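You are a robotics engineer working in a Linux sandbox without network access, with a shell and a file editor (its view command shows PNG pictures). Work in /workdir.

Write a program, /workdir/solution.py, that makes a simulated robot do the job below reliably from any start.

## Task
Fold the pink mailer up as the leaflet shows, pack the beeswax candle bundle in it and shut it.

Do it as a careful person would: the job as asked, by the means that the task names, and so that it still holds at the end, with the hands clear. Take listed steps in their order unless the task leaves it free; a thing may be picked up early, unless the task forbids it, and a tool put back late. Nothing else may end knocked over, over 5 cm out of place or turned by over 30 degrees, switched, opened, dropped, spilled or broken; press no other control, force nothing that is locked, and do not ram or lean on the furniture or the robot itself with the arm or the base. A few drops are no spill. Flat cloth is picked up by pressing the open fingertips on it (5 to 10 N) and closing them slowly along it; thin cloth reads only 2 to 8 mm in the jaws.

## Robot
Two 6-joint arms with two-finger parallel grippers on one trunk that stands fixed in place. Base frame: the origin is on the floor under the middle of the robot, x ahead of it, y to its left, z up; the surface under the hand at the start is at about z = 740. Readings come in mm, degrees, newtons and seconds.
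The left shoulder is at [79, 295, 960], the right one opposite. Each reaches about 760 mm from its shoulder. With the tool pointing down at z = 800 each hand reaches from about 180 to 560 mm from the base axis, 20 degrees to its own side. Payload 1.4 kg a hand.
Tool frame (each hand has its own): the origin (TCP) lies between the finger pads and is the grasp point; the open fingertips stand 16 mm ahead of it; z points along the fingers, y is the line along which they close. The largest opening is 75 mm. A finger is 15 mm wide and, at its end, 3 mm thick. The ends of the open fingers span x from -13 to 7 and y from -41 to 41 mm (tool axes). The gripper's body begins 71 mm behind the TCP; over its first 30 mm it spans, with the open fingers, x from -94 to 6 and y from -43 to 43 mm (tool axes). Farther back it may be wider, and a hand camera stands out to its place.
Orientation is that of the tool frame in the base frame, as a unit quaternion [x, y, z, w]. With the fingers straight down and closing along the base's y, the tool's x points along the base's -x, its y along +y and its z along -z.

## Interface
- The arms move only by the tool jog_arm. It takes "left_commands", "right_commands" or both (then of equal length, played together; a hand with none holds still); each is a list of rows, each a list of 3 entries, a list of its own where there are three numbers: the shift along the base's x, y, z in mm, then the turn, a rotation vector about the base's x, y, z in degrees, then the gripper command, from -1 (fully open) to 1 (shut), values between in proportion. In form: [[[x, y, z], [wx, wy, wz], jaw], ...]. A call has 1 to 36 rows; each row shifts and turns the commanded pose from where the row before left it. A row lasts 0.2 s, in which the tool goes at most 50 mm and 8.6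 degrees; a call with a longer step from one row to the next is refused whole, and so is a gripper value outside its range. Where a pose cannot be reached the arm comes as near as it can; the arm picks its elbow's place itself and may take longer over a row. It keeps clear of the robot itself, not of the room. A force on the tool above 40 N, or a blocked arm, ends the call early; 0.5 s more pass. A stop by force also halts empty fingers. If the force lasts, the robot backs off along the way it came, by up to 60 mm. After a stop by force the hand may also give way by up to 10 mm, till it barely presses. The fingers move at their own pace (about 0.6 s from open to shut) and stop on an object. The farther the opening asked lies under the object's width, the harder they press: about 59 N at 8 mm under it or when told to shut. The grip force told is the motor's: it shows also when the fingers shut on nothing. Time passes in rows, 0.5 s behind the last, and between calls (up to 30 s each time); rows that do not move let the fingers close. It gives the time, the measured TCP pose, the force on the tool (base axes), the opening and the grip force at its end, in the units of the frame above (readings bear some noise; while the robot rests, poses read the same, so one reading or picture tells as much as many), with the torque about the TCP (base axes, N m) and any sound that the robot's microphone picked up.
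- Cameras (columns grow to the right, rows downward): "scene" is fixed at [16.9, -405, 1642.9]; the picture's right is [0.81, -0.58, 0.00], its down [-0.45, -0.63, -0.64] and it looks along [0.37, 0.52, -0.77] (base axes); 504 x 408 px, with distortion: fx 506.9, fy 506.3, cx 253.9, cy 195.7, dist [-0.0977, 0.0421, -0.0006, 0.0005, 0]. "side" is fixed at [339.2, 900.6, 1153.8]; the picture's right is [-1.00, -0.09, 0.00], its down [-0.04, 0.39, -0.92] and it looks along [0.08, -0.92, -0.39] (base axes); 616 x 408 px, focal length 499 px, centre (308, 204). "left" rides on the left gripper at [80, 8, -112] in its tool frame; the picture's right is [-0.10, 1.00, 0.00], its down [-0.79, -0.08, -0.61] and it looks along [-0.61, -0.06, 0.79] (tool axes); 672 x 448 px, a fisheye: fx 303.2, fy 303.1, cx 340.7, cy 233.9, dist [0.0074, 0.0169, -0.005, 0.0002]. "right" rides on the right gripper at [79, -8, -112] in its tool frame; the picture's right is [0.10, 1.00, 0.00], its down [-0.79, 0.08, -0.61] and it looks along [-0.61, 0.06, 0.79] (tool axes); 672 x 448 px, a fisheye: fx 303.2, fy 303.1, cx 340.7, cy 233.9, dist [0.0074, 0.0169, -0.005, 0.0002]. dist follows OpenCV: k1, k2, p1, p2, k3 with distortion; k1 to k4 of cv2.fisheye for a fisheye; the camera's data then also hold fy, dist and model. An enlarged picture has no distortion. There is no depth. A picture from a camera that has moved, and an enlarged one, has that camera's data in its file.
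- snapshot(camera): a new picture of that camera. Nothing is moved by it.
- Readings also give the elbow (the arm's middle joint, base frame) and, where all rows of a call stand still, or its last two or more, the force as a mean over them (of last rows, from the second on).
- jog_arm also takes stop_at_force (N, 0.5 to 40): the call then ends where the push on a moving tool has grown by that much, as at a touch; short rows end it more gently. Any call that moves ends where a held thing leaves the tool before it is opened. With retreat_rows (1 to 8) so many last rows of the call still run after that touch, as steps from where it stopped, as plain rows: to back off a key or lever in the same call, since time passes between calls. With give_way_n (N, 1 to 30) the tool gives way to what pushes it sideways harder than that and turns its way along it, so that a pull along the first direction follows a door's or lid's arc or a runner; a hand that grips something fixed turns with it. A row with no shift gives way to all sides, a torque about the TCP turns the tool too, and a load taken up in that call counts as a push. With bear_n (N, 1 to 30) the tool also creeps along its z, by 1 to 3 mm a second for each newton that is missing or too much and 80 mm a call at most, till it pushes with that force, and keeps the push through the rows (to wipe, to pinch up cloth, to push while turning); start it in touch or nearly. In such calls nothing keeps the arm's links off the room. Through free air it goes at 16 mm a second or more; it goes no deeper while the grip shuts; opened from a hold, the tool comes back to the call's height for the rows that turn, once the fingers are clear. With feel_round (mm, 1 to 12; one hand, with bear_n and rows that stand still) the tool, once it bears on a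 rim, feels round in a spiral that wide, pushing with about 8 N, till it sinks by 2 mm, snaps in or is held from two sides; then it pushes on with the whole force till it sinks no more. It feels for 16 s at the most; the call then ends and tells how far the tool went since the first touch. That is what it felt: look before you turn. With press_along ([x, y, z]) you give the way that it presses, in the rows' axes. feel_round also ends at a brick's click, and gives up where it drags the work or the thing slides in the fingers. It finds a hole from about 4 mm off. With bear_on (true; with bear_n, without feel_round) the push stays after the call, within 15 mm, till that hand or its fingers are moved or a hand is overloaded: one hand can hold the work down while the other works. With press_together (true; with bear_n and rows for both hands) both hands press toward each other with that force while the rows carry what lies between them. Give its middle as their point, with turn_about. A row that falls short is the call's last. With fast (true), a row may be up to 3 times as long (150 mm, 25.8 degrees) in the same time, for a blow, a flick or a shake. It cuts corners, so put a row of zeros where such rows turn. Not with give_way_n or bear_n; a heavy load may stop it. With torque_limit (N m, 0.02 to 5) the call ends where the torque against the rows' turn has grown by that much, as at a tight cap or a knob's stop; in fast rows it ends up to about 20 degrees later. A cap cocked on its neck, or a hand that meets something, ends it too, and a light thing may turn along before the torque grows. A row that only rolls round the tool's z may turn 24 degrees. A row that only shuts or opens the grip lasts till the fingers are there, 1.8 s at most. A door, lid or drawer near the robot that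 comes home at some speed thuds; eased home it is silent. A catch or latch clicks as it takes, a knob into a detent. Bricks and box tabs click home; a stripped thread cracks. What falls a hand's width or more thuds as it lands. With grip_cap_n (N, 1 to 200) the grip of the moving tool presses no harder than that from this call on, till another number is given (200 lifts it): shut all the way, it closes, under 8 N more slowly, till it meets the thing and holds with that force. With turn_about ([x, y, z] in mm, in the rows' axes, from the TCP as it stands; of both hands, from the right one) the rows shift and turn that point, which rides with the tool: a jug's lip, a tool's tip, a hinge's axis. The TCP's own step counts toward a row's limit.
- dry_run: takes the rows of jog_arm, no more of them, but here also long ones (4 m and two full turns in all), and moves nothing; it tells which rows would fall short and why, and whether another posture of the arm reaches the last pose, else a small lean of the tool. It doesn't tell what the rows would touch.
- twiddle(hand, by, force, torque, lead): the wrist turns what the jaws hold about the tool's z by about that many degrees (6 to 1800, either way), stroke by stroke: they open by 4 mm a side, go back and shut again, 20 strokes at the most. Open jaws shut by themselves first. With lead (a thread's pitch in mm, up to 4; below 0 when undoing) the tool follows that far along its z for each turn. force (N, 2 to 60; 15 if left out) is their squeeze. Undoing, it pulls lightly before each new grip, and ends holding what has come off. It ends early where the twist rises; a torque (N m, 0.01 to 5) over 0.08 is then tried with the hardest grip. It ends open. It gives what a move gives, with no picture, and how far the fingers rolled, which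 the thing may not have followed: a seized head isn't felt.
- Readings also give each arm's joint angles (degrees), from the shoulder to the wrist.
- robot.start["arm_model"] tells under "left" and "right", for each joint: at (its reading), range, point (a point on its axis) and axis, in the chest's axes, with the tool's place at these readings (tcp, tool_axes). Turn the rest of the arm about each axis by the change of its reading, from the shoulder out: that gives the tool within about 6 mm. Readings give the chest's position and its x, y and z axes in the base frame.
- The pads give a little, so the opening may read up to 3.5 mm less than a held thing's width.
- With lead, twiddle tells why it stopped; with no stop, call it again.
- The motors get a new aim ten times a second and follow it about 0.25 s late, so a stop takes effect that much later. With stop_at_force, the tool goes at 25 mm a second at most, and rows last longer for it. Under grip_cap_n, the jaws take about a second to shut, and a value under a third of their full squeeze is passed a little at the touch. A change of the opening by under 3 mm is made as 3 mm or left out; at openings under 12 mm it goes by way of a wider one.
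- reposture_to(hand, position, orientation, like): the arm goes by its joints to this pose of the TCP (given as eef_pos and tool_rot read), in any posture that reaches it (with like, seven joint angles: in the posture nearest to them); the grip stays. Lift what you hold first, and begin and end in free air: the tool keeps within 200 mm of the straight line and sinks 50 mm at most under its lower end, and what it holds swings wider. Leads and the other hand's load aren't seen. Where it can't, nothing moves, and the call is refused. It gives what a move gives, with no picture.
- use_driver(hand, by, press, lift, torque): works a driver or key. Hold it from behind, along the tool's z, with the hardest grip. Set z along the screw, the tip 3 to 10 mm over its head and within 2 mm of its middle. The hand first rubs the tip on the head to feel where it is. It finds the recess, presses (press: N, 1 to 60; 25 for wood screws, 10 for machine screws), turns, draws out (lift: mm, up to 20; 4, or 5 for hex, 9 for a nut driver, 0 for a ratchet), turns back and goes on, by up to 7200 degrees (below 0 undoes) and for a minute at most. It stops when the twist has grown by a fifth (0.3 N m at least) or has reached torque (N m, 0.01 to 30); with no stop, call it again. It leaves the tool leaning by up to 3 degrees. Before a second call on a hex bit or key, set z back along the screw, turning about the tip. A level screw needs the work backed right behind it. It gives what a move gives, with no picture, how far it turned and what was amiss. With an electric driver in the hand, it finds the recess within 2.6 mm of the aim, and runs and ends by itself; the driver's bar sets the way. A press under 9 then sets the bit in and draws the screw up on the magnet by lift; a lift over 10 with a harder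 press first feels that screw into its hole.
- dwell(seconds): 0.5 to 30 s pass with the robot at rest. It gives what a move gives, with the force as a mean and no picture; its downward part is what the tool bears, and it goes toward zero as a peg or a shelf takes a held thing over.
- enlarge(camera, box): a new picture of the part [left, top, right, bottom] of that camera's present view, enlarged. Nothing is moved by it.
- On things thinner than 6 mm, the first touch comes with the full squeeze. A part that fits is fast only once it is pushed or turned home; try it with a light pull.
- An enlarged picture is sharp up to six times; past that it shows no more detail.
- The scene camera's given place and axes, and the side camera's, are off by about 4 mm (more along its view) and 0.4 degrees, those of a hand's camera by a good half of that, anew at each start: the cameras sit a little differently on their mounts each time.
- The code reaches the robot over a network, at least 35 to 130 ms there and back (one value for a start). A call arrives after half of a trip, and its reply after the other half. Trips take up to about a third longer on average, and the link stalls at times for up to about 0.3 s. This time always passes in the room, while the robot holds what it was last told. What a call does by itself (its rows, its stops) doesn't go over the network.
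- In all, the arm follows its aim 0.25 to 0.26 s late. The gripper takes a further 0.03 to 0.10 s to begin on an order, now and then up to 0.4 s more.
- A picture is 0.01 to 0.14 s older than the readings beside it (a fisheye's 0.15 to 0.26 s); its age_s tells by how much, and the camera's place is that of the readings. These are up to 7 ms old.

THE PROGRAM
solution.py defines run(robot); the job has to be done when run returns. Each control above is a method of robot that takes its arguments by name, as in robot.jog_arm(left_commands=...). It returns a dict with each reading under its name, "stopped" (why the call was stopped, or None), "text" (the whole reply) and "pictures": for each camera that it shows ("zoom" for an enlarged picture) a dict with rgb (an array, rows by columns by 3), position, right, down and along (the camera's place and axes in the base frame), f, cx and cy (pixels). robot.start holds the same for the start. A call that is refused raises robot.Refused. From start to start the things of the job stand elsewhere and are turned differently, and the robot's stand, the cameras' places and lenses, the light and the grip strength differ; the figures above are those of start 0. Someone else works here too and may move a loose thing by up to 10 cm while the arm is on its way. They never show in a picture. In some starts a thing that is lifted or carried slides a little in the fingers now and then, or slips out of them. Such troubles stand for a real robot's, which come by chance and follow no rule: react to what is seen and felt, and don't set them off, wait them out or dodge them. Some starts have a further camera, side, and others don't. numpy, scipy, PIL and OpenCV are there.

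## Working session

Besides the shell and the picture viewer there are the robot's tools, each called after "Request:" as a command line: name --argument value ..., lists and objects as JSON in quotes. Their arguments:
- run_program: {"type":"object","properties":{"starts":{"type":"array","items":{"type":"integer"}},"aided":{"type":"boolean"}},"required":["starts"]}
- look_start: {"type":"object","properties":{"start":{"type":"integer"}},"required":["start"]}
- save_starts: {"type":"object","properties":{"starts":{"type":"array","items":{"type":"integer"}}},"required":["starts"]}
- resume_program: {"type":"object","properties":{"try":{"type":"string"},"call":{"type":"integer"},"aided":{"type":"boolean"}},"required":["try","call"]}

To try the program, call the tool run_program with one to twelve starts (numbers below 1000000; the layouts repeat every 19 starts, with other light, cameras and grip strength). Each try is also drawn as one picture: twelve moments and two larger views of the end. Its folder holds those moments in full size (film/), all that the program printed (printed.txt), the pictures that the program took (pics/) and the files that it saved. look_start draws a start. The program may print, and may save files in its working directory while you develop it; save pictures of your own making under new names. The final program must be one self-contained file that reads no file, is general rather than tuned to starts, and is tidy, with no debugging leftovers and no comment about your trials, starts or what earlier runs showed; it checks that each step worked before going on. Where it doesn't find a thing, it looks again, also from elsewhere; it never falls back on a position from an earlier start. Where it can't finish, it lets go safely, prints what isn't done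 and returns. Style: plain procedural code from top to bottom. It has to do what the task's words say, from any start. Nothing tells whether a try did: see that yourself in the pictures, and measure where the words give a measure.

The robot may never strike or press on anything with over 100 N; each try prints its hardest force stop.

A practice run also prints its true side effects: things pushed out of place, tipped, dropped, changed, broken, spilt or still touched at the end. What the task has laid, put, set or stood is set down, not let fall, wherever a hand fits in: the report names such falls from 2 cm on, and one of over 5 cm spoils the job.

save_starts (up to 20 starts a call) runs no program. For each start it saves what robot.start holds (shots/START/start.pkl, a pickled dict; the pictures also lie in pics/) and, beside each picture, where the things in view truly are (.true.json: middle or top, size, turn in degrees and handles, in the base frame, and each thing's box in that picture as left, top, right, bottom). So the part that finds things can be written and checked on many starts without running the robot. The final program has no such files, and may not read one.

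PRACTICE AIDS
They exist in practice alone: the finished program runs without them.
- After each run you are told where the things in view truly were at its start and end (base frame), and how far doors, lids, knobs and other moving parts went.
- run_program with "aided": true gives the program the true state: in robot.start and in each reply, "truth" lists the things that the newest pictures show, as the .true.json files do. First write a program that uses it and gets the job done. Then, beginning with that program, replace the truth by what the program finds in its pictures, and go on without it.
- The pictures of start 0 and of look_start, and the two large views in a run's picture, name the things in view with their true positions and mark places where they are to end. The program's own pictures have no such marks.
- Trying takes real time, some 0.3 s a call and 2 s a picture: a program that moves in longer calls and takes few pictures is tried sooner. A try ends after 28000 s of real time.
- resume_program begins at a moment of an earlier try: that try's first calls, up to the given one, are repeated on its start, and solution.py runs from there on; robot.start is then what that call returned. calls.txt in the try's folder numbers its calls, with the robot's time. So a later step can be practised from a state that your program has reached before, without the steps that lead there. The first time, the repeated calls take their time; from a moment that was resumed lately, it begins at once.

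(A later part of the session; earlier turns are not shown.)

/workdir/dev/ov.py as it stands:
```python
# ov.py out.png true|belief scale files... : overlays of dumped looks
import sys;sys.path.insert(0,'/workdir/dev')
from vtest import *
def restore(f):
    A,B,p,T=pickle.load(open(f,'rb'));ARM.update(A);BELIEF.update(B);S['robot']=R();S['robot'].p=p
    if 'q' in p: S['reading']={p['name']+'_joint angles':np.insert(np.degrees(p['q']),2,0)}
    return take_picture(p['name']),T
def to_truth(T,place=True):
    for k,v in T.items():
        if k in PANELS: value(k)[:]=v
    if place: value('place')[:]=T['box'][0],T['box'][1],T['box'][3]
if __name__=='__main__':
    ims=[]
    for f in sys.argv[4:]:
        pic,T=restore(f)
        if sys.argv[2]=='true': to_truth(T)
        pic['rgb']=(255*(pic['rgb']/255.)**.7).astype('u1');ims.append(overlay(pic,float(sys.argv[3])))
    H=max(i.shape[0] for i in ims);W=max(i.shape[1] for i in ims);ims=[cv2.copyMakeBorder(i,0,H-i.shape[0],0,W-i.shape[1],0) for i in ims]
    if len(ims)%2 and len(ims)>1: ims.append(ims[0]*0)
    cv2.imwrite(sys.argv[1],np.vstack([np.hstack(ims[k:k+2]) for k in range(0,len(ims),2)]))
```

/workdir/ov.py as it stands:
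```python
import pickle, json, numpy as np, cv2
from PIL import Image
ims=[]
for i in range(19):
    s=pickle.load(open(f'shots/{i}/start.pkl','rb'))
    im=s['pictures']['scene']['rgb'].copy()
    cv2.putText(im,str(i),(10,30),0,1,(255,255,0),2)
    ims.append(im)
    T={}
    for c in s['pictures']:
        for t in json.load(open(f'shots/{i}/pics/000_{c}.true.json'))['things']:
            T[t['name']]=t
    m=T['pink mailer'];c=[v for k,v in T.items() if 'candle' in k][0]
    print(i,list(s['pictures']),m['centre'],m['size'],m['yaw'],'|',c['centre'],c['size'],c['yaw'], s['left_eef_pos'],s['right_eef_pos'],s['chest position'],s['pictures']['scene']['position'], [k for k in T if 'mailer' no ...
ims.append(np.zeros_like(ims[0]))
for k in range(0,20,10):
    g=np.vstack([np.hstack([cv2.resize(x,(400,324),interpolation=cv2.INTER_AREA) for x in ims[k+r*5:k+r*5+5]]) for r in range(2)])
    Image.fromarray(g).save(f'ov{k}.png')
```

Request:
run_program --starts '[6,1,7,17]' --aided true

```text
start 6: the program ran to its end; ended at 670 s after 319 calls; force stops 0; side effects: mailer left roll is still touched; mailer left inner is still touched; picture: runs/091_start6/film.png
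truly, at the start (base frame, mm): pink mailer middle [323.0, 268.0, 741.0], turned -90.0 degrees; beeswax candle bundle middle [485.0, -208.0, 757.0], turned -54.0 degrees; pink mailer inside top [327.0, 268.0, 743.0], turned -90.0 degrees; pink mailer front wall middle [244.0, 267.0, 741.0], turned to 0.0 degrees (shut 90.0, open 0.0); pink mailer left front ear middle [244.0, 383.0, 741.0], turned to -0.0 degrees (shut 90.0, open 0.0); pink mailer left outer wall middle [322.0, 389.0, 741.0], turned to -0.0 degrees (shut 90.0, open 0.0); pink mailer back wall middle [403.0, 268.0, 741.0], turned to -0.0 degrees (shut 90.0, open 0.0); pink mailer right front ear middle [246.0, 151.0, 741.0], turned to -0.0 degrees (shut 90.0, open 0.0); pink mailer left wall top middle [322.0, 418.0, 741.0], turned to 0.0 degrees (shut 90.0, open 0.0); pink mailer right outer wall middle [324.0, 146.0, 741.0], turned to -0.0 degrees (shut 90.0, open 0.0); pink mailer left back ear middle [400.0, 384.0, 741.0], turned to 0.0 degrees (shut 90.0, open 0.0); pink mailer left inner wall middle [322.0, 446.0, 741.0], turned to 0.0 degrees (shut 90.0, open 0.0); pink mailer right wall top middle [324.0, 117.0, 741.0], turned to 0.0 degrees (shut 90.0, open 0.0); pink mailer right back ear middle [402.0, 152.0, 741.0], turned to 0.0 degrees (shut 90.0, open 0.0); pink mailer right inner wall middle [324.0, 89.0, 741.0], turned to 0.0 degrees (shut 90.0, open 0.0); pink mailer lid middle [481.0, 269.0, 741.0], turned to -0.0 degrees (shut 90.0, open 0.0)
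truly, at the end (base frame, mm): pink mailer middle [321.0, 326.0, 842.0], turned -91.0 degrees; beeswax candle bundle middle [397.0, -352.0, 757.0], turned 1.0 degrees; pink mailer inside top [325.0, 325.0, 842.0], turned -91.0 degrees; pink mailer left inner wall middle [328.0, 402.0, 948.0], turned to 160.1 degrees (shut 90.0, open 0.0); pink mailer left outer wall middle [325.0, 410.0, 927.0], turned to 23.6 degrees (shut 90.0, open 0.0); pink mailer left wall top middle [327.0, 424.0, 952.0], turned to -32.2 degrees (shut 90.0, open 0.0); pink mailer left front ear middle [270.0, 372.0, 938.0], turned to 79.5 degrees (shut 90.0, open 0.0); pink mailer left back ear middle [365.0, 382.0, 920.0], turned to 84.5 degrees (shut 90.0, open 0.0); pink mailer left lid wing middle [421.0, 347.0, 973.0], turned to -1.4 degrees (shut 90.0, open 0.0); pink mailer front wall middle [250.0, 309.0, 863.0], turned to 36.9 degrees (shut 90.0, open 0.0); pink mailer back wall middle [385.0, 316.0, 852.0], turned to 75.1 degrees (shut 90.0, open 0.0); pink mailer lid middle [418.0, 269.0, 905.0], turned to -1.0 degrees (shut 90.0, open 0.0); pink mailer tuck flap middle [450.0, 225.0, 956.0], turned to -1.5 degrees (shut 90.0, open 0.0); pink mailer right back ear middle [361.0, 239.0, 798.0], turned to 86.1 degrees (shut 90.0, open 0.0); pink mailer right front ear middle [264.0, 221.0, 805.0], turned to 59.6 degrees (shut 90.0, open 0.0); pink mailer right outer wall middle [321.0, 229.0, 771.0], turned to 21.6 degrees (shut 90.0, open 0.0)
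truly, parts that move: pink mailer front wall turns from 90 (shut) to 0 (open) degrees: 0 at the start, 0 to 148.4 on the way, 36.9 at the end; pink mailer left front ear turns from 90 (shut) to 0 (open) degrees: -0 at the start, -27.8 to 150.7 on the way, 79.5 at the end; pink mailer left outer wall turns from 90 (shut) to 0 (open) degrees: -0 at the start, -1.3 to 90.8 on the way, 23.6 at the end; pink mailer back wall turns from 90 (shut) to 0 (open) degrees: -0 at the start, -0.2 to 139 on the way, 75.1 at the end; pink mailer right front ear turns from 90 (shut) to 0 (open) degrees: -0 at the start, -27.8 to 151.6 on the way, 59.6 at the end; pink mailer left wall top turns from 90 (shut) to 0 (open) degrees: 0 at the start, -63.1 to 78.3 on the way, -32.2 at the end; pink mailer right outer wall turns from 90 (shut) to 0 (open) degrees: -0 at the start, -0 to 21.6 on the way, 21.6 at the end; pink mailer left back ear turns from 90 (shut) to 0 (open) degrees: 0 at the start, -6.7 to 146.1 on the way, 84.5 at the end
e=-13 rfe=151/-13
e[-1.3 -2.5 2.2] r[-0.4 0.5 0.1] F[ 2 -3 2] w0.0 g45
[475] end: fr=82 lfe=-13 ba=81 rw=25 | box [4 1 1] -0
== ears1 call 228
hold e[ 4.5 -0.9 2.3] r[-0.2 -0.7 -0.7] F[ 6 -5 25] w0.0 g46
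[502] left back ear: ba=74/82 lbe=145/-0 rbe=87
e[-0.2 1.9 1.7] r[ 0.7 -0.4 -0 ] F[-2 -3 2] w0.0 g46
[518] squared: ba=92/71 lbe=85 rbe=87 rw=25
e[-0.6 5.1 3.1] r[ 1 -0.4 0.2] F[-1 6 -1] w0.0 g46
[531] left front ear: fr=82 lfe=150/-14 rfe=88
e[ 0.8 -3.4 1.2] r[-0.8 -0.5 -0.4] F[-2 -2 1] w0.0 g46
[540] end: fr=82 ba=81 rw=25? | box [1 2 1] 0
== fold_ears call 257
[556] lift: lo=72/1 lt=26/0 li=8/0
[572] over: fr=82 lfe=90 lo=90/33 ba=81 rfe=88 lt=64/14 lbe=90/84 li=23/1 rbe=87
e[3.3 0.9 2 ] r[ 0.2 -0.7 0.1] F[-1 2 5] w61.7 g1
[577] deep: fr=82 lfe=93/87 lo=91/33 ba=82 rfe=88 lt=76/14 lbe=93/84 li=82/1 rbe=87
e[ 1.4 -0.3 -0.3] r[-0.7 -0.6 0.4] F[-9 -2 7] w27.6 g13
[579] squeezed: lo=90/33 lt=69/14 li=111/1
e[-1.3 1.7 -0.7] r[0.7 0.5 0.6] F[-2 -2 -4] w8.6 g40
[584] dragged: lo=90/33 lt=70/14 li=110/1
e[-6.4 0.1 -2.1] r[0.2 1.4 0.4] F[10 3 2] w14.2 g4
[595] 6: lo=56/52 lt=47/43 li=72/64
e[ 4 -2.5 0.6] r[-0.9 -1.2 -0.1] F[ 2 -1 9] w0.0 g44
[597] 14: lo=57/52 lt=46/43 li=72/64
e[ 4.5 -3.8 -0.7] r[-0.9 -1.3 -0.2] F[ 0 -2 17] w0.0 g43
locking: something is in the way of the left arm
[604] trouble: fr=88/83 lfe=88/93 lo=75/59 ba=92/82 lt=47 lbe=136/105 li=70 lid=-5/1 rw=25? | box [ 3 -0  1] 0
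hold e[ 3.1 -2.4 3.3] r[-0.6 -0.5 -0.7] F[ 5 -4 25] w0.0 g46
[637] over: fr=88 lfe=87 lo=61/50 ba=80 rfe=88 lt=43 lbe=85 li=64 rbe=87
e[-6.9 -5.1 -7.6] r[-1.5 2.4 0 ] F[ 1 -1 -4] w61.7 g1
[642] deep: fr=88 lfe=92/87 lo=91/50 ba=81 rfe=88 lt=-55/43 lbe=90/84 li=160/65 rbe=87
e[ 4 -1.1 21.5] r[ 0.6 2.3 -2.5] F[ -8 -11 25] w50.6 g57
[644] squeezed: lo=90/50 lt=-60/43 li=163/65
e[11  2 21.7] r[ 1.4 -0.2 -2.1] F[-1 -9 14] w50.4 g55
[649] dragged: lo=86/50 lt=-54/43 li=160/65
e[ 5 -1.2 18.4] r[ 1.3 0.1 -2.1] F[ 9 -7 22] w50.4 g55
locking: something is in the way of the left arm
[656] trouble: fr=52/89 lo=69/90 ba=77/81 lt=-28/75 ro=12/1 lbe=85/90 li=125/104 rw=25? | box [-26   9  28] 45 tilt 14
SEE FAILED 71 left (np.float64(0.0), np.float64(183.0))
SEE FAILED 72 left (np.float64(0.0), np.float64(183.0))
SEE FAILED 73 scene (np.float64(19.968328346684576), np.float64(166.0))
SEE FAILED 74 left (np.float64(0.0), np.float64(183.0))
TROUBLE the mailer is not seen where it should be
[669] end: fr=37 lfe=80 lo=24 ba=75 rfe=60 lt=-32 ro=22 li=160 rw=25? | box [-320  -55  102] -2 tilt 42

start 1: the program ran to its end; ended at 788 s after 395 calls; force stops 0; side effects: mailer left side is still touched; mailer left inner is still touched; picture: runs/091_start1/film.png
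truly, at the start (base frame, mm): pink mailer middle [233.0, 217.0, 741.0], turned -117.0 degrees; beeswax candle bundle middle [247.0, -105.0, 757.0], turned -52.0 degrees; pink mailer inside top [236.0, 215.0, 743.0], turned -117.0 degrees; pink mailer left wall top middle [302.0, 351.0, 741.0], turned to 0.0 degrees (shut 90.0, open 0.0); pink mailer right back ear middle [249.0, 78.0, 741.0], turned to 0.0 degrees (shut 90.0, open 0.0); pink mailer left outer wall middle [288.0, 325.0, 741.0], turned to -0.0 degrees (shut 90.0, open 0.0); pink mailer left inner wall middle [315.0, 376.0, 741.0], turned to 0.0 degrees (shut 90.0, open 0.0); pink mailer left front ear middle [216.0, 356.0, 741.0], turned to -0.0 degrees (shut 90.0, open 0.0); pink mailer right lid wing middle [327.0, 53.0, 741.0], turned to 0.0 degrees (shut 90.0, open 0.0); pink mailer right outer wall middle [177.0, 109.0, 741.0], turned to -0.0 degrees (shut 90.0, open 0.0); pink mailer right wall top middle [164.0, 83.0, 741.0], turned to 0.0 degrees (shut 90.0, open 0.0); pink mailer left back ear middle [355.0, 284.0, 741.0], turned to 0.0 degrees (shut 90.0, open 0.0); pink mailer right inner wall middle [151.0, 58.0, 741.0], turned to 0.0 degrees (shut 90.0, open 0.0); pink mailer back wall middle [304.0, 181.0, 741.0], turned to -0.0 degrees (shut 90.0, open 0.0); pink mailer lid middle [373.0, 145.0, 741.0], turned to -0.0 degrees (shut 90.0, open 0.0); pink mailer front wall middle [162.0, 253.0, 741.0], turned to 0.0 degrees (shut 90.0, open 0.0)
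truly, at the end (base frame, mm): pink mailer middle [327.0, 317.0, 915.0], turned -81.0 degrees; beeswax candle bundle middle [312.0, -68.0, 757.0], turned -80.0 degrees; pink mailer inside top [331.0, 317.0, 916.0], turned -81.0 degrees; pink mailer left outer wall middle [316.0, 408.0, 951.0], turned to 90.4 degrees (shut 90.0, open 0.0); pink mailer left inner wall middle [318.0, 400.0, 954.0], turned to 120.8 degrees (shut 90.0, open 0.0); pink mailer left front ear middle [283.0, 399.0, 958.0], turned to 89.9 degrees (shut 90.0, open 0.0); pink mailer left wall top middle [321.0, 403.0, 977.0], turned to 53.0 degrees (shut 90.0, open 0.0); pink mailer left back ear middle [351.0, 411.0, 947.0], turned to 89.9 degrees (shut 90.0, open 0.0); pink mailer front wall middle [275.0, 305.0, 948.0], turned to 80.8 degrees (shut 90.0, open 0.0); pink mailer back wall middle [388.0, 325.0, 931.0], turned to 80.6 degrees (shut 90.0, open 0.0); pink mailer left lid wing middle [400.0, 422.0, 1016.0], turned to -1.1 degrees (shut 90.0, open 0.0); pink mailer lid middle [416.0, 321.0, 1003.0], turned to -3.0 degrees (shut 90.0, open 0.0); pink mailer right back ear middle [384.0, 221.0, 925.0], turned to 65.1 degrees (shut 90.0, open 0.0); pink mailer tuck flap middle [444.0, 318.0, 1072.0], turned to -1.2 degrees (shut 90.0, open 0.0); pink mailer right front ear middle [285.0, 191.0, 934.0], turned to -19.8 degrees (shut 90.0, open 0.0); pink mailer right outer wall middle [345.0, 198.0, 896.0], turned to -11.5 degrees (shut 90.0, open 0.0)
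truly, parts that move: pink mailer left wall top turns from 90 (shut) to 0 (open) degrees: 0 at the start, -34.9 to 67.6 on the way, 53 at the end; pink mailer right back ear turns from 90 (shut) to 0 (open) degrees: 0 at the start, -4.4 to 143.7 on the way, 65.1 at the end; pink mailer left outer wall turns from 90 (shut) to 0 (open) degrees: -0 at the start, -0.3 to 91 on the way, 90.4 at the end; pink mailer left inner wall turns from 90 (shut) to 0 (open) degrees: 0 at the start, -0.2 to 133.6 on the way, 120.8 at the end; pink mailer left front ear turns from 90 (shut) to 0 (open) degrees: -0 at the start, -23.7 to 147.7 on the way, 89.9 at the end; pink mailer right lid wing turns from 90 (shut) to 0 (open) degrees: 0 at the start, 0 to 87 on the way, 23.3 at the end; pink mailer right outer wall turns from 90 (shut) to 0 (open) degrees: -0 at the start, -11.5 to 7.5 on the way, -11.5 at the end; pink mailer right wall top turns from 90 (shut) to 0 (open) degrees: 0 at the start, -0.1 to 3.9 on the way, 0.9 at the end
/15 lo=90/32 li=115/1
e[-6  1.8 -3.7] r[ 0.3 1.1 -0 ] F[11 4 3] w14.4 g4
SEE FAILED 111 left (np.float64(50.339002367900676), np.float64(23.0))
SEE FAILED 112 left (np.float64(50.339002367900676), np.float64(23.0))
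SEE FAILED 114 left (np.float64(49.920089559257036), np.float64(15.0))
[712] 6: lt=42/38 lo=56/51 li=76/67
e[ 3.3 -1.3 1.4] r[ 0.2 -0.6 -0.3] F[ 1 -1 10] w0.0 g42
[713] 14: lt=42/38 lo=58/51 li=76/67
e[ 2.9 -3.6 -1.4] r[-0.4 -0.5 -0.4] F[ 0 -2 17] w0.0 g41
SEE FAILED 115 left (np.float64(85.66169618514832), np.float64(46.0))
SEE FAILED 116 left (np.float64(85.66169618514832), np.float64(46.0))
SEE FAILED 117 scene (np.float64(97.48758947470226), np.float64(44.0))
SEE FAILED 118 left (np.float64(84.8887187984027), np.float64(44.0))
locking: the mailer is not seen where it should be
[719] trouble: lt=43 rbe=83 lo=63 li=74 rw=24? lbe=109 ba=82 fr=82 | box [ 2 -1  1] -0
SEE FAILED 121 right (np.float64(64.79289599051931), np.float64(21.0))
SEE FAILED 122 right (np.float64(64.79289599051931), np.float64(21.0))
hold e[2.8 0.7 2.9] r[-0 -0.5 -0.5] F[ 4 -4 24] w0.0 g46
SEE FAILED 125 left (np.float64(86.42874489624519), np.float64(55.0))
SEE FAILED 126 left (np.float64(86.42874489624519), np.float64(55.0))
SEE FAILED 128 left (np.float64(86.23816678628326), np.float64(54.0))
[755] over: lt=38 rbe=83 lo=56/51 li=67 lfe=86 lbe=83 ba=80 fr=82 rfe=89
e[ -5.1 -3.5 -11.6] r[-0.8 1.4 -0.7] F[ 1 0 -4] w62.1 g0
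[760] deep: lt=-6/38 rbe=83 lo=87/51 li=132/67 lfe=89/86 lbe=89/83 ba=80 fr=82 rfe=89
e[10.6 -3.1 -1.4] r[-0 -2.4 -1 ] F[-7 -3 7] w41.6 g59
[762] squeezed: lt=-6/38 lo=87/51 li=133/67
e[13.1 5.8 -1.5] r[ 2.2 -2.3 -2.3] F[ 2 -0 -10] w41.3 g58
[766] dragged: lt=-6/38 lo=87/51 li=134/67
e[ 3.7 3.6 -5.2] r[ 0.9 -0.8 -1.5] F[12 1 1] w41.0 g57
locking: something is in the way of the left arm
[774] trouble: lt=4/75 rbe=42/83 lo=85/90 li=126/104 rw=24 ro=6/0 rt=3 ba=84/80 rfe=22/89 | box [-61 -51  36] 39 tilt 16
  !! 781.5 ['stopped in row 15 (left hand): the held thing left the tool; the commanded pose is now the measured one']
SEE FAILED 129 left (np.float64(31.362593997567892), np.float64(166.0))
SEE FAILED 130 left (np.float64(31.362593997567892), np.float64(166.0))
SEE FAILED 131 scene (np.float64(43.59297986204503), np.float64(191.0))
SEE FAILED 132 left (np.float64(23.38283524196595), np.float64(34.0))
TROUBLE the mailer is not seen where it should be
[788] end: lt=53 rbe=65 li=121 rw=23? ro=-12 ba=81 lid=-3 fr=81 rfe=-20 | box [-343  -27  175] -0 tilt 11

start 7: the program ran to its end; ended at 279 s after 147 calls; force stops 0; side effects: none; picture: runs/091_start7/film.png
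truly, at the start (base frame, mm): pink mailer middle [303.0, -69.0, 741.0], turned -13.0 degrees; beeswax candle bundle middle [368.0, -263.0, 757.0], turned -169.0 degrees; pink mailer inside top [304.0, -65.0, 743.0], turned -13.0 degrees; pink mailer back wall middle [321.0, 8.0, 741.0], turned to -0.0 degrees (shut 90.0, open 0.0); pink mailer left back ear middle [208.0, 33.0, 741.0], turned to 0.0 degrees (shut 90.0, open 0.0); pink mailer lid middle [338.0, 84.0, 741.0], turned to -0.0 degrees (shut 90.0, open 0.0); pink mailer left outer wall middle [184.0, -42.0, 741.0], turned to -0.0 degrees (shut 90.0, open 0.0); pink mailer left lid wing middle [238.0, 109.0, 741.0], turned to 0.0 degrees (shut 90.0, open 0.0); pink mailer left wall top middle [156.0, -35.0, 741.0], turned to -0.0 degrees (shut 90.0, open 0.0); pink mailer left inner wall middle [129.0, -29.0, 741.0], turned to -0.0 degrees (shut 90.0, open 0.0); pink mailer front wall middle [285.0, -146.0, 741.0], turned to 0.0 degrees (shut 90.0, open 0.0); pink mailer right back ear middle [433.0, -19.0, 741.0], turned to 0.0 degrees (shut 90.0, open 0.0); pink mailer left front ear middle [172.0, -119.0, 741.0], turned to -0.0 degrees (shut 90.0, open 0.0); pink mailer tuck flap middle [355.0, 157.0, 741.0], turned to -0.0 degrees (shut 90.0, open 0.0); pink mailer right lid wing middle [439.0, 62.0, 741.0], turned to 0.0 degrees (shut 90.0, open 0.0); pink mailer right outer wall middle [421.0, -97.0, 741.0], turned to -0.0 degrees (shut 90.0, open 0.0)
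truly, at the end (base frame, mm): pink mailer middle [303.0, 73.0, 742.0], turned 1.0 degrees; beeswax candle bundle middle [386.0, -349.0, 757.0], turned 179.0 degrees; pink mailer inside top [303.0, 77.0, 743.0], turned 1.0 degrees; pink mailer front wall middle [304.0, 3.0, 761.0], turned to 49.3 degrees (shut 90.0, open 0.0); pink mailer right front ear middle [420.0, 5.0, 760.0], turned to 0.0 degrees (shut 90.0, open 0.0); pink mailer right outer wall middle [425.0, 75.0, 742.0], turned to 0.1 degrees (shut 90.0, open 0.0); pink mailer left front ear middle [188.0, 2.0, 760.0], turned to 0.0 degrees (shut 90.0, open 0.0); pink mailer right wall top middle [454.0, 75.0, 742.0], turned to -0.0 degrees (shut 90.0, open 0.0); pink mailer back wall middle [302.0, 153.0, 742.0], turned to 0.2 degrees (shut 90.0, open 0.0); pink mailer left outer wall middle [182.0, 71.0, 742.0], turned to -0.1 degrees (shut 90.0, open 0.0); pink mailer right inner wall middle [482.0, 76.0, 742.0], turned to -0.0 degrees (shut 90.0, open 0.0); pink mailer right back ear middle [418.0, 153.0, 742.0], turned to 0.5 degrees (shut 90.0, open 0.0); pink mailer left wall top middle [153.0, 71.0, 742.0], turned to -0.0 degrees (shut 90.0, open 0.0); pink mailer left back ear middle [186.0, 150.0, 742.0], turned to 0.3 degrees (shut 90.0, open 0.0); pink mailer left inner wall middle [125.0, 71.0, 742.0], turned to -0.0 degrees (shut 90.0, open 0.0); pink mailer lid middle [301.0, 231.0, 742.0], turned to 0.1 degrees (shut 90.0, open 0.0)
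truly, parts that move: pink mailer back wall turns from 90 (shut) to 0 (open) degrees: -0 at the start, -0 to 2.4 on the way, 0.2 at the end; pink mailer left back ear turns from 90 (shut) to 0 (open) degrees: 0 at the start, 0 to 0.3 on the way, 0.3 at the end; pink mailer lid turns from 90 (shut) to 0 (open) degrees: -0 at the start, -0.1 to 0.5 on the way, 0.1 at the end; pink mailer left outer wall turns from 90 (shut) to 0 (open) degrees: -0 at the start, -0.1 to 0.5 on the way, -0.1 at the end; pink mailer left lid wing turns from 90 (shut) to 0 (open) degrees: 0 at the start, 0 to 0.4 on the way, 0.4 at the end; pink mailer left wall top turns from 90 (shut) to 0 (open) degrees: -0 at the start, -0 to -0 on the way, -0 at the end; pink mailer left inner wall turns from 90 (shut) to 0 (open) degrees: -0 at the start, -0 to -0 on the way, -0 at the end; pink mailer front wall turns from 90 (shut) to 0 (open) degrees: 0 at the start, 0 to 93.6 on the way, 49.3 at the end
150.0 None
[4] end:  | box [ 5 -8  1] -0
== find_mailer call 2
[38] end:  | box [ 1 -1  1] -0
== calibrate call 20
bundle {'centre': array([ 372.1, -262.7]), 'yaw': np.float64(-168.40426707773236), 'whole': np.True_, 'size': (np.float64(49.43544241896382), np.float64(141.8695900774078))} (368.0, -263.0, 757.0, -169.0) e[-0.5 -0.1 -0.4] r[-0.1 -0.1 0.1] F[-5 -2 -0] w75.0 g0
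bundle grip 51.0
[57] end:  | box [ 1 -1  1] -0
== clear_bundle call 32
w16.1,g12 w-4.3,g0,a0
[80] pinched:  | box [ 2 -0  2] -0
w15.5,g10 w-4.9,g0,a12
[102] pinched: fr=12 | box [ 2 -0  2] -0
w15.3,g16 w-3.0,g13,a48
[124] pinched: fr=20 | box [3 1 2] -1
w17.3,g15 w-1.6,g16,a59
[147] pinched: fr=27 | box [3 1 2] -0
w11.3,g10 w-3.4,g0,a94
[165] pinched: fr=47 | box [ 4 -0  2] -1
e[0.1 6.7 2.1] r[ 2  0.3 -0.2] F[-3 -3 2] w2.7 g20
[177] carried: fr=84/48 | box [-18 128   4] 10 tilt 3
e[2 8.1 2.6] r[ 2.1 0.5 -0.8] F[-2 -6 2] w2.7 g20
  !! 192.9 ['stopped in row 8 (left hand): the held thing left the tool; the commanded pose is now the measured one']
e[-0.6 1.3 3.2] r[ 0.6 -0.1 -0.1] F[ 5 -5 -0] w3.0 g14
[197] carried: fr=86/48 | box [  0 -18   3] 1 tilt 2
e[0.6 4.1 1.8] r[ 0.7 0.3 -0.1] F[-3 5 2] w3.0 g14
e[-2.3 0.5 1.5] r[0.4 0.8 0.4] F[ 4 -5 -1] w2.4 g56
[217] carried: fr=86/48 | box [  4 -15   4] -1 tilt 3
e[-2.2 5.3 1.3] r[0.6 0.9 0.1] F[-4 6 1] w2.4 g56
e[-1.2 1  0.2] r[0.7 0.1 0.3] F[ 5 -5 -1] w3.0 g11
[237] carried: fr=85/49 | box [  6 -16   4] -1 tilt 3
e[1 5.6 0.7] r[0.8 0.4 0.6] F[-4 5 2] w3.0 g11
e[ 1.4 0.6 -0.5] r[ 0.6 -0.4 0.2] F[ 4 -4 -2] w3.3 g7
[256] carried: fr=83/49 | box [  8 -17   5] -1 tilt 3
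e[3.2 5.6 1 ] r[ 0.8 -0.2 0.4] F[-4 6 2] w3.3 g7
e[ 0.7 -1.5 1.4] r[ 0 -0.4 0.3] F[ 3 -5 2] w2.7 g27
[276] carried: fr=87/49 | box [  3 -20   4] -1 tilt 2
e[2.8 3.5 2.2] r[ 0.4 -0.1 0.6] F[-4 6 1] w2.7 g27
TROUBLE fetching the blank did not work
[279] end: fr=49 | box [ 6 -5  2] -0

start 17: the program ran to its end; ended at 225 s after 115 calls; force stops 0; side effects: none; picture: runs/091_start17/film.png
truly, at the start (base frame, mm): pink mailer middle [321.0, 130.0, 741.0], turned -59.0 degrees; beeswax candle bundle middle [433.0, -94.0, 757.0], turned -164.0 degrees; pink mailer inside top [324.0, 132.0, 743.0], turned -59.0 degrees; pink mailer left back ear middle [327.0, 270.0, 741.0], turned to 0.0 degrees (shut 90.0, open 0.0); pink mailer left outer wall middle [257.0, 234.0, 741.0], turned to -0.0 degrees (shut 90.0, open 0.0); pink mailer left wall top middle [242.0, 259.0, 741.0], turned to 0.0 degrees (shut 90.0, open 0.0); pink mailer left inner wall middle [228.0, 283.0, 741.0], turned to 0.0 degrees (shut 90.0, open 0.0); pink mailer left lid wing middle [403.0, 301.0, 741.0], turned to 0.0 degrees (shut 90.0, open 0.0); pink mailer back wall middle [389.0, 172.0, 741.0], turned to -0.0 degrees (shut 90.0, open 0.0); pink mailer left front ear middle [194.0, 188.0, 741.0], turned to -0.0 degrees (shut 90.0, open 0.0); pink mailer lid middle [455.0, 212.0, 741.0], turned to -0.0 degrees (shut 90.0, open 0.0); pink mailer front wall middle [253.0, 89.0, 741.0], turned to 0.0 degrees (shut 90.0, open 0.0); pink mailer tuck flap middle [519.0, 251.0, 741.0], turned to -0.0 degrees (shut 90.0, open 0.0); pink mailer right back ear middle [448.0, 72.0, 741.0], turned to 0.0 degrees (shut 90.0, open 0.0); pink mailer right outer wall middle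 [384.0, 26.0, 741.0], turned to -0.0 degrees (shut 90.0, open 0.0); pink mailer right lid wing middle [510.0, 125.0, 741.0], turned to 0.0 degrees (shut 90.0, open 0.0)
truly, at the end (base frame, mm): pink mailer middle [295.0, 76.0, 742.0], turned 1.0 degrees; beeswax candle bundle middle [388.0, -352.0, 757.0], turned 179.0 degrees; pink mailer inside top [295.0, 80.0, 743.0], turned 1.0 degrees; pink mailer front wall middle [296.0, 6.0, 761.0], turned to 50.3 degrees (shut 90.0, open 0.0); pink mailer right front ear middle [412.0, 9.0, 760.0], turned to 0.0 degrees (shut 90.0, open 0.0); pink mailer right outer wall middle [416.0, 78.0, 742.0], turned to 0.1 degrees (shut 90.0, open 0.0); pink mailer left front ear middle [181.0, 4.0, 760.0], turned to 0.0 degrees (shut 90.0, open 0.0); pink mailer right wall top middle [445.0, 79.0, 742.0], turned to -0.0 degrees (shut 90.0, open 0.0); pink mailer back wall middle [293.0, 156.0, 741.0], turned to 0.2 degrees (shut 90.0, open 0.0); pink mailer right inner wall middle [474.0, 80.0, 742.0], turned to -0.0 degrees (shut 90.0, open 0.0); pink mailer left outer wall middle [173.0, 73.0, 741.0], turned to -0.5 degrees (shut 90.0, open 0.0); pink mailer right back ear middle [409.0, 157.0, 742.0], turned to 0.4 degrees (shut 90.0, open 0.0); pink mailer left wall top middle [145.0, 73.0, 741.0], turned to -0.1 degrees (shut 90.0, open 0.0); pink mailer left back ear middle [177.0, 152.0, 742.0], turned to 0.4 degrees (shut 90.0, open 0.0); pink mailer left inner wall middle [116.0, 72.0, 741.0], turned to -0.0 degrees (shut 90.0, open 0.0); pink mailer lid middle [292.0, 233.0, 742.0], turned to 0.2 degrees (shut 90.0, open 0.0)
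truly, parts that move: pink mailer left back ear turns from 90 (shut) to 0 (open) degrees: 0 at the start, 0 to 0.4 on the way, 0.4 at the end; pink mailer left outer wall turns from 90 (shut) to 0 (open) degrees: -0 at the start, -0.5 to 0.7 on the way, -0.5 at the end; pink mailer left wall top turns from 90 (shut) to 0 (open) degrees: 0 at the start, -0.1 to 0 on the way, -0.1 at the end; pink mailer left inner wall turns from 90 (shut) to 0 (open) degrees: 0 at the start, 0 to 0 on the way, -0 at the end; pink mailer left lid wing turns from 90 (shut) to 0 (open) degrees: 0 at the start, 0 to 0.5 on the way, 0.4 at the end; pink mailer back wall turns from 90 (shut) to 0 (open) degrees: -0 at the start, -0 to 3.1 on the way, 0.2 at the end; pink mailer left front ear turns from 90 (shut) to 0 (open) degrees: -0 at the start, -0 to -0 on the way, 0 at the end; pink mailer lid turns from 90 (shut) to 0 (open) degrees: -0 at the start, -0 to 0.9 on the way, 0.2 at the end
192.0 None
[2] end:  | box [8 2 1] -1
== find_mailer call 2
[37] end:  | box [-2 -3  1] -0
== calibrate call 20
bundle {'centre': array([437.5, -95.9]), 'yaw': np.float64(-163.17276582240285), 'whole': np.True_, 'size': (np.float64(49.085927355220605), np.float64(140.51133043717567))} (433.0, -94.0, 757.0, -164.0) e[-1.4 0.6 -1.2] r[-0.2 -0  0.3] F[-1 -7 0] w74.9 g0
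bundle grip 50.8
[59] end:  | box [-2 -3  1] -0
== clear_bundle call 32
w17.4,g14 w-5.3,g0,a20
[83] pinched: fr=20 | box [ 0 -2  2] -1
w16.4,g10 w-3.0,g11,a73
[106] pinched: fr=35 | box [-0 -2  2] 0
  !! 114.6 ['stopped in row 11 (left hand): the held thing left the tool; the commanded pose is now the measured one']
e[0 1.5 0.7] r[0.7 0.1 0.3] F[-0 -1 -2] w3.2 g10
[120] carried: ba=3/-0 fr=82/36 | box [ 38 -63   5] 57 tilt 4
e[-7.2 -0.3 1.5] r[ 0.2 1.2 -1.2] F[-5 -1 2] w3.2 g9
e[-2.2 0.5 2 ] r[0.5 0.4 0.3] F[ 3 -4 -1] w2.9 g14
[140] carried: fr=85/46 | box [  0 -20   4] 0 tilt 2
e[-2.8 5.2 0.6] r[0.9 0.7 0.1] F[-4 5 1] w2.9 g14
  !! 157.4 ['stopped in row 8 (left hand): the held thing left the tool; the commanded pose is now the measured one']
e[-2.8 1  2.4] r[0.5 0.4 0.3] F[ 4 -4 -1] w2.9 g24
[162] carried: fr=86/49 | box [ -2 -17   4] 0 tilt 2
e[-2.4 6.3 2.4] r[0.7 0.6 0.5] F[-5 6 1] w2.9 g24
e[-0.4 0.5 1.2] r[0.3 0.1 0.2] F[ 5 -5 -1] w2.5 g54
[182] carried: fr=86/50 | box [ -2 -20   4] -1 tilt 3
e[0.3 3.7 2.5] r[0.5 0.3 0.3] F[-4 5 2] w2.5 g54
e[ 1.9 -0.1 2.8] r[ 0.3 -0.6 0.2] F[ 4 -5 -1] w2.9 g12
[202] carried: fr=86/51 | box [ -3 -17   3] -2 tilt 1
e[0.8 2.8 1.8] r[ 0.7 -0.1 0.3] F[-3 5 1] w2.9 g13
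e[ 1.2 -0.5 2.4] r[ 0.4 -0.3 0.1] F[ 5 -4 -1] w3.2 g10
[222] carried: fr=84/51 | box [ -3 -13   4] -0 tilt 3
e[1.4 6 2.7] r[0.8 0.1 0.6] F[-4 6 1] w3.2 g9
TROUBLE fetching the blank did not work
[225] end: fr=50 | box [-2 -5  2] -1
```

```bash
cd /workdir; ls runs | tail -5; for s in 6 1; do echo "--- $s"; grep -v '!!' runs/091_start$s/printed.txt | cut -c1-150 | grep -n 'pinched\|carried\|==\|bundle\|^w\|overf\|dragged\|deep\|TROUBLE\|FAILED' | head -48; done
```

```text
090_start6
091_start1
091_start17
091_start6
091_start7
--- 6
3:== find_mailer call 2
5:== calibrate call 20
6:bundle {'centre': array([ 478.6, -204. ]), 'yaw': np.float64(125.99325575467992), 'whole': np.True_, 'size': (np.float64(48.101930008307505), np.float
7:bundle grip 50.9
9:== clear_bundle call 32
10:w15.5,g16 w-4.9,g0,a13
11:[79] pinched: rw=13 | box [1 0 2] -1
12:w16.8,g14 w-3.6,g9,a65
13:[102] pinched: rw=31 | box [ 0 -1  2] 0
15:[116] carried: rw=90/31 | box [210 -33   2] 87
18:== bring_blank call 69
20:== cal2 call 87
21:w15.8,g12 w-5.1,g0,a2
22:[192] pinched: rw=14? | box [ 2 -2  2] 0
23:w16.9,g15 w-5.0,g0,a5
24:[214] pinched: fr=5 rw=14? | box [ 3 -3  2] 0
25:w16.8,g15 w-3.6,g0,a18
26:[236] pinched: fr=18 rw=14? | box [ 2 -1  2] -0
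27:w12.4,g8 w-3.2,g10,a72
28:[257] pinched: fr=34 rw=14? | box [ 2 -1  2] 0
30:[272] overfolded: fr=148/35 lfe=-28/0 rfe=-28/-0
33:== raise_front call 142
34:w16.3,g14 w-3.8,g0,a17
35:[311] pinched: lfe=-13? rfe=-13? rw=14 tu=17 | box [ 8 -1  2] -0
36:w17.1,g16 w-4.2,g8,a63
37:[333] pinched: lfe=-13? rfe=-13? rw=15 tu=31 | box [10 -2  2] -0
49:== raise_back call 190
50:SEE FAILED 43 left (np.float64(49.67736614772974), np.float64(15.0))
51:SEE FAILED 44 left (np.float64(49.67736614772974), np.float64(15.0))
52:SEE FAILED 46 left (np.float64(49.55570305917412), np.float64(16.0))
54:[411] carried: lfe=-13 ba=78 rfe=-13 rw=15 | box [ 86 -62   4] -90 tilt 2
57:== turn_mailer call 200
66:== ears1 call 228
75:== fold_ears call 257
79:[577] deep: fr=82 lfe=93/87 lo=91/33 ba=82 rfe=88 lt=76/14 lbe=93/84 li=82/1 rbe=87
83:[584] dragged: lo=90/33 lt=70/14 li=110/1
94:[642] deep: fr=88 lfe=92/87 lo=91/50 ba=81 rfe=88 lt=-55/43 lbe=90/84 li=160/65 rbe=87
98:[649] dragged: lo=86/50 lt=-54/43 li=160/65
102:SEE FAILED 71 left (np.float64(0.0), np.float64(183.0))
103:SEE FAILED 72 left (np.float64(0.0), np.float64(183.0))
104:SEE FAILED 73 scene (np.float64(19.968328346684576), np.float64(166.0))
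105:SEE FAILED 74 left (np.float64(0.0), np.float64(183.0))
106:TROUBLE the mailer is not seen where it should be
--- 1
3:== find_mailer call 2
5:== calibrate call 20
6:bundle {'centre': array([ 239. , -103.4]), 'yaw': np.float64(128.23016561268315), 'whole': np.True_, 'size': (np.float64(48.49494985801863), np.float6
7:bundle grip 0.0
9:== clear_bundle call 32
10:w17.2,g13 w-3.6,g0,a8
11:[85] pinched: rw=8 | box [-2  1  2] 0
12:w-4.6,g4,a61
13:[108] pinched: rw=29 | box [-1  0  2] -0
15:[123] carried: rw=87/29 | box [107 118   2] 114
18:== bring_blank call 70
20:== cal2 call 88
21:w15.5,g10 w-6.9,g0,a1
22:[199] pinched: rw=14? | box [-1 -0  2] -1
23:w10.5,g0 w-5.9,g0,a1
24:[216] pinched: rw=14? | box [-0 -1  2] -1
25:w12.1,g10 w-3.3,g0,a1
26:[234] pinched: rw=14? | box [-1 -1  2] -1
27:w15.6,g10 w-4.3,g0,a14
28:[256] pinched: rw=14? fr=14 | box [-0 -1  2] -1
29:w16.0,g14 w-3.6,g14,a65
30:[278] pinched: rw=14? fr=30 | box [-1 -1  2] -1
32:[294] overfolded: lfe=-24/1 fr=146/31 rfe=-24/-0
35:== raise_front call 155
36:w17.4,g15 w-4.1,g0,a18
37:[333] pinched: lfe=-10? rw=14 tu=18 rfe=-10? | box [ 4 -1  2] -1
38:w-3.5,g7,a68
39:[356] pinched: lfe=-10? rw=14 tu=34 rfe=-10? | box [ 5 -1  2] -1
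51:== raise_back call 204
53:[433] carried: lfe=-10 rw=14 ba=77/80 tu=3? rfe=-2/-10 | box [ 98 -68   3] -90 tilt 2
56:== turn_mailer call 213
57:SEE FAILED 47 left (np.float64(51.64888908388093), np.float64(43.0))
58:SEE FAILED 48 left (np.float64(51.64888908388093), np.float64(43.0))
59:SEE FAILED 50 left (np.float64(50.97180735509842), np.float64(37.0))
67:SEE FAILED 58 left (np.float64(37.95945960368961), np.float64(52.0))
68:SEE FAILED 59 left (np.float64(37.95945960368961), np.float64(52.0))
69:SEE FAILED 61 left (np.float64(43.22575378537178), np.float64(39.0))
73:SEE FAILED 65 left (np.float64(38.23883117284626), np.float64(50.0))
74:SEE FAILED 66 left (np.float64(38.23883117284626), np.float64(50.0))
75:SEE FAILED 68 left (np.float64(41.016193930027065), np.float64(43.0))
77:SEE FAILED 69 right (np.float64(78.15785448699172), np.float64(35.0))
78:SEE FAILED 70 right (np.float64(78.15785448699172), np.float64(35.0))
79:SEE FAILED 72 right (np.float64(78.32275134708733), np.float64(35.0))
82:SEE FAILED 75 left (np.float64(39.52490483362228), np.float64(53.0))
83:SEE FAILED 76 left (np.float64(39.52490483362228), np.float64(53.0))
84:SEE FAILED 78 left (np.float64(38.91776638356503), np.float64(41.0))
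86:SEE FAILED 79 right (np.float64(70.48665658175946), np.float64(44.0))
87:SEE FAILED 80 right (np.float64(70.48665658175946), np.float64(44.0))
```

```bash
cd /workdir; for s in 6 1 7 17; do echo "$s: $(stat -c %y runs/091_start$s/solution.py | cut -c12-19) $(stat -c %y runs/091_start$s/ck_find_mailer.pkl | cut -c12-19) $(stat -c %y runs/091_start$s/printed.txt | cut -c12-19) $(stat -c %y runs/091_start$s/film | cut -c12-19) pics $(ls runs/091_start$s/pics/*.png | wc -l)"; done; for f in $(ls -tr runs/091_start6/ck_*); do echo -n "$(basename $f .pkl) $(stat -c %y $f | cut -c15-19); "; done; nproc
```

```text
6: 03:07:15 03:07:22 03:24:01 03:24:49 pics 76
1: 03:07:16 03:07:24 03:27:36 03:28:23 pics 106
7: 03:07:16 03:07:24 03:12:27 03:12:44 pics 37
17: 03:07:16 03:07:23 03:11:28 03:11:46 pics 31
ck_find_mailer 07:22; ck_calibrate 07:55; ck_clear_bundle 08:13; ck_bring_blank 09:43; ck_cal2 10:17; ck_raise_front 12:37; ck_raise_back 15:24; ck_turn_mailer 15:57; ck_ears1 17:41; ck_fold_ears 19:40; 2
```

```bash
cd /workdir; ls runs/091_start6/pics | grep png | tail -14 | tr '\n' ' '; python3 dev/ov.py m.png true 1 runs/091_start6/see_06[2-5].pkl runs/091_start1/see_047.pkl runs/091_start1/see_058.pkl
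```

```text
290_left.png 293_left.png 299_left.png 301_left.png 311_left.png 313_left.png 326_left.png 332_left.png 339_left.png 340_right.png 342_right.png 347_left.png 364_left.png 365_scene.png 
```

View /workdir/m.png

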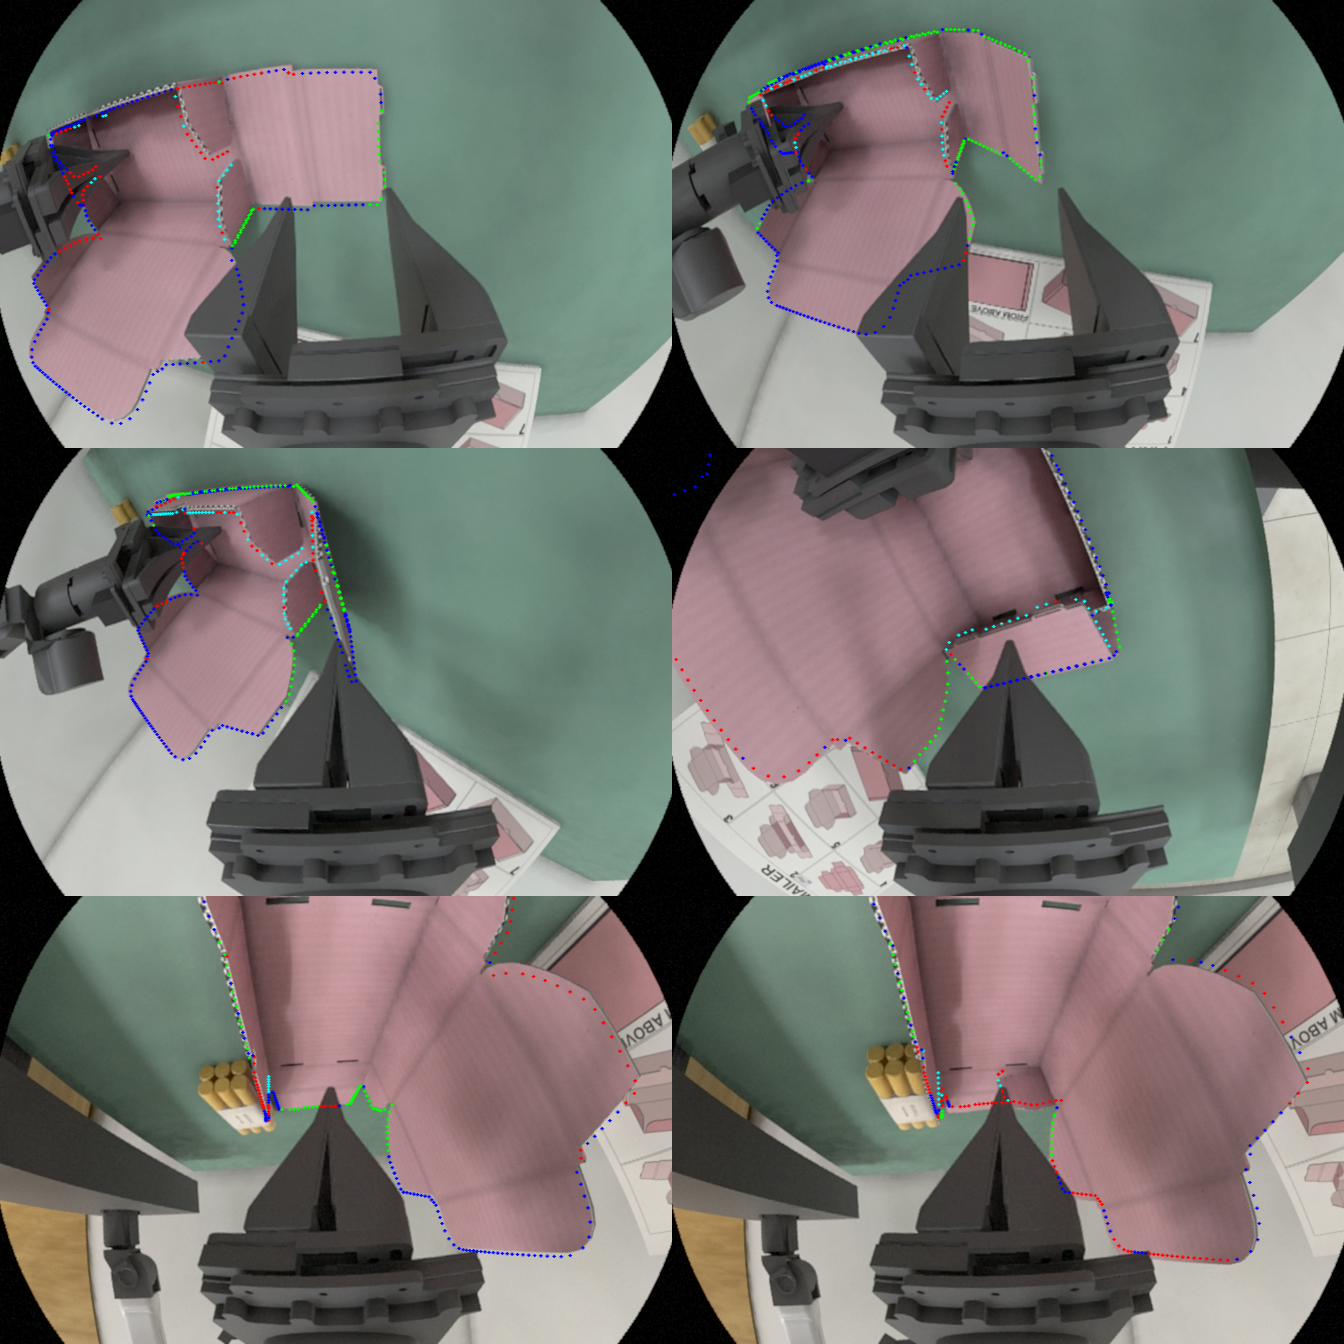

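```bash
cd /workdir; for r in 080 081; do grep -h -A1 'deep\|squeezed\|dragged\|\] 6:\|\] 14:\|over:' runs/$r*/printed.txt | grep -v '^--' | cut -c1-130; done; grep -A1 'deep\|squeezed\|dragged\|over:' runs/091_start1/printed.txt | head -12 | cut -c1-130
```

```text
[601] over: fr=89 lfe=90 lo=85/30 ba=88 rfe=89? lt=85/17 ro=89 lbe=89 li=12/1 rt=86 rbe=89 ri=94
e[-0.6 -1.6 -2.2] r[-0.1 0.2 0.1] F[-1 1 4] w60.7 g1
[606] deep: fr=89 lfe=90 lo=90/30 ba=88 rfe=89? lt=99/17 ro=89 lbe=90 li=59/1 rt=86 rbe=89 ri=94
e[ 2.6 -0  1.1] r[-0.3 -0.9 -0.1] F[-6 -1 7] w28.6 g4
[608] squeezed: lo=90/30 lt=72/17 ro=89 li=108/1 rt=86 ri=94
e[-0.9 1.9 -0.5] r[1 0.1 0.5] F[-1 -1 -6] w8.6 g42
[612] dragged: lo=90/30 lt=78/17 ro=89 li=103/1 rt=86 ri=94
e[-7  0.3 -2.5] r[0.4 1.1 0.6] F[10 2 4] w14.2 g4
[624] 6: lo=90 lt=82/78 ro=89 li=98/101 rt=86 ri=94
e[-2.9 -4.4 0.1] r[-0.9 -0  0.1] F[ 0 -1 9] w0.0 g44
[625] 14: lo=90 lt=85/78 ro=89 li=95/101 rt=86 ri=94
e[-3.1 -6.2 -2.3] r[-1.2 0.3 -0.1] F[-1 -3 21] w0.0 g43
[687] over: lt=66/15 rbe=83 lo=90/32 li=22/1 lfe=90/86 lbe=94/83 ba=79 fr=82 rfe=90
e[ 3 -0.3 0.5] r[ 0.2 -0.7 -1 ] F[-3 -2 4] w61.8 g1
[693] deep: lt=64/15 rbe=83 lo=91/32 li=96/1 lfe=92/86 lbe=93/83 ba=81 fr=82 rfe=90
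e[ 1  2.2 -1.3] r[ 0.6 -0.4 -0.2] F[-8 -1 6] w26.6 g6
[695] squeezed: lt=65/15 lo=90/32 li=115/1
e[-0.7 5.2 -1.1] r[ 1.4 -0.3 0.3] F[-1 -1 -5] w8.6 g29
[700] dragged: lt=65/15 lo=90/32 li=115/1
e[-6  1.8 -3.7] r[ 0.3 1.1 -0 ] F[11 4 3] w14.4 g4
--
[755] over: lt=38 rbe=83 lo=56/51 li=67 lfe=86 lbe=83 ba=80 fr=82 rfe=89
e[ -5.1 -3.5 -11.6] r[-0.8 1.4 -0.7] F[ 1 0 -4] w62.1 g0
[760] deep: lt=-6/38 rbe=83 lo=87/51 li=132/67 lfe=89/86 lbe=89/83 ba=80 fr=82 rfe=89
```

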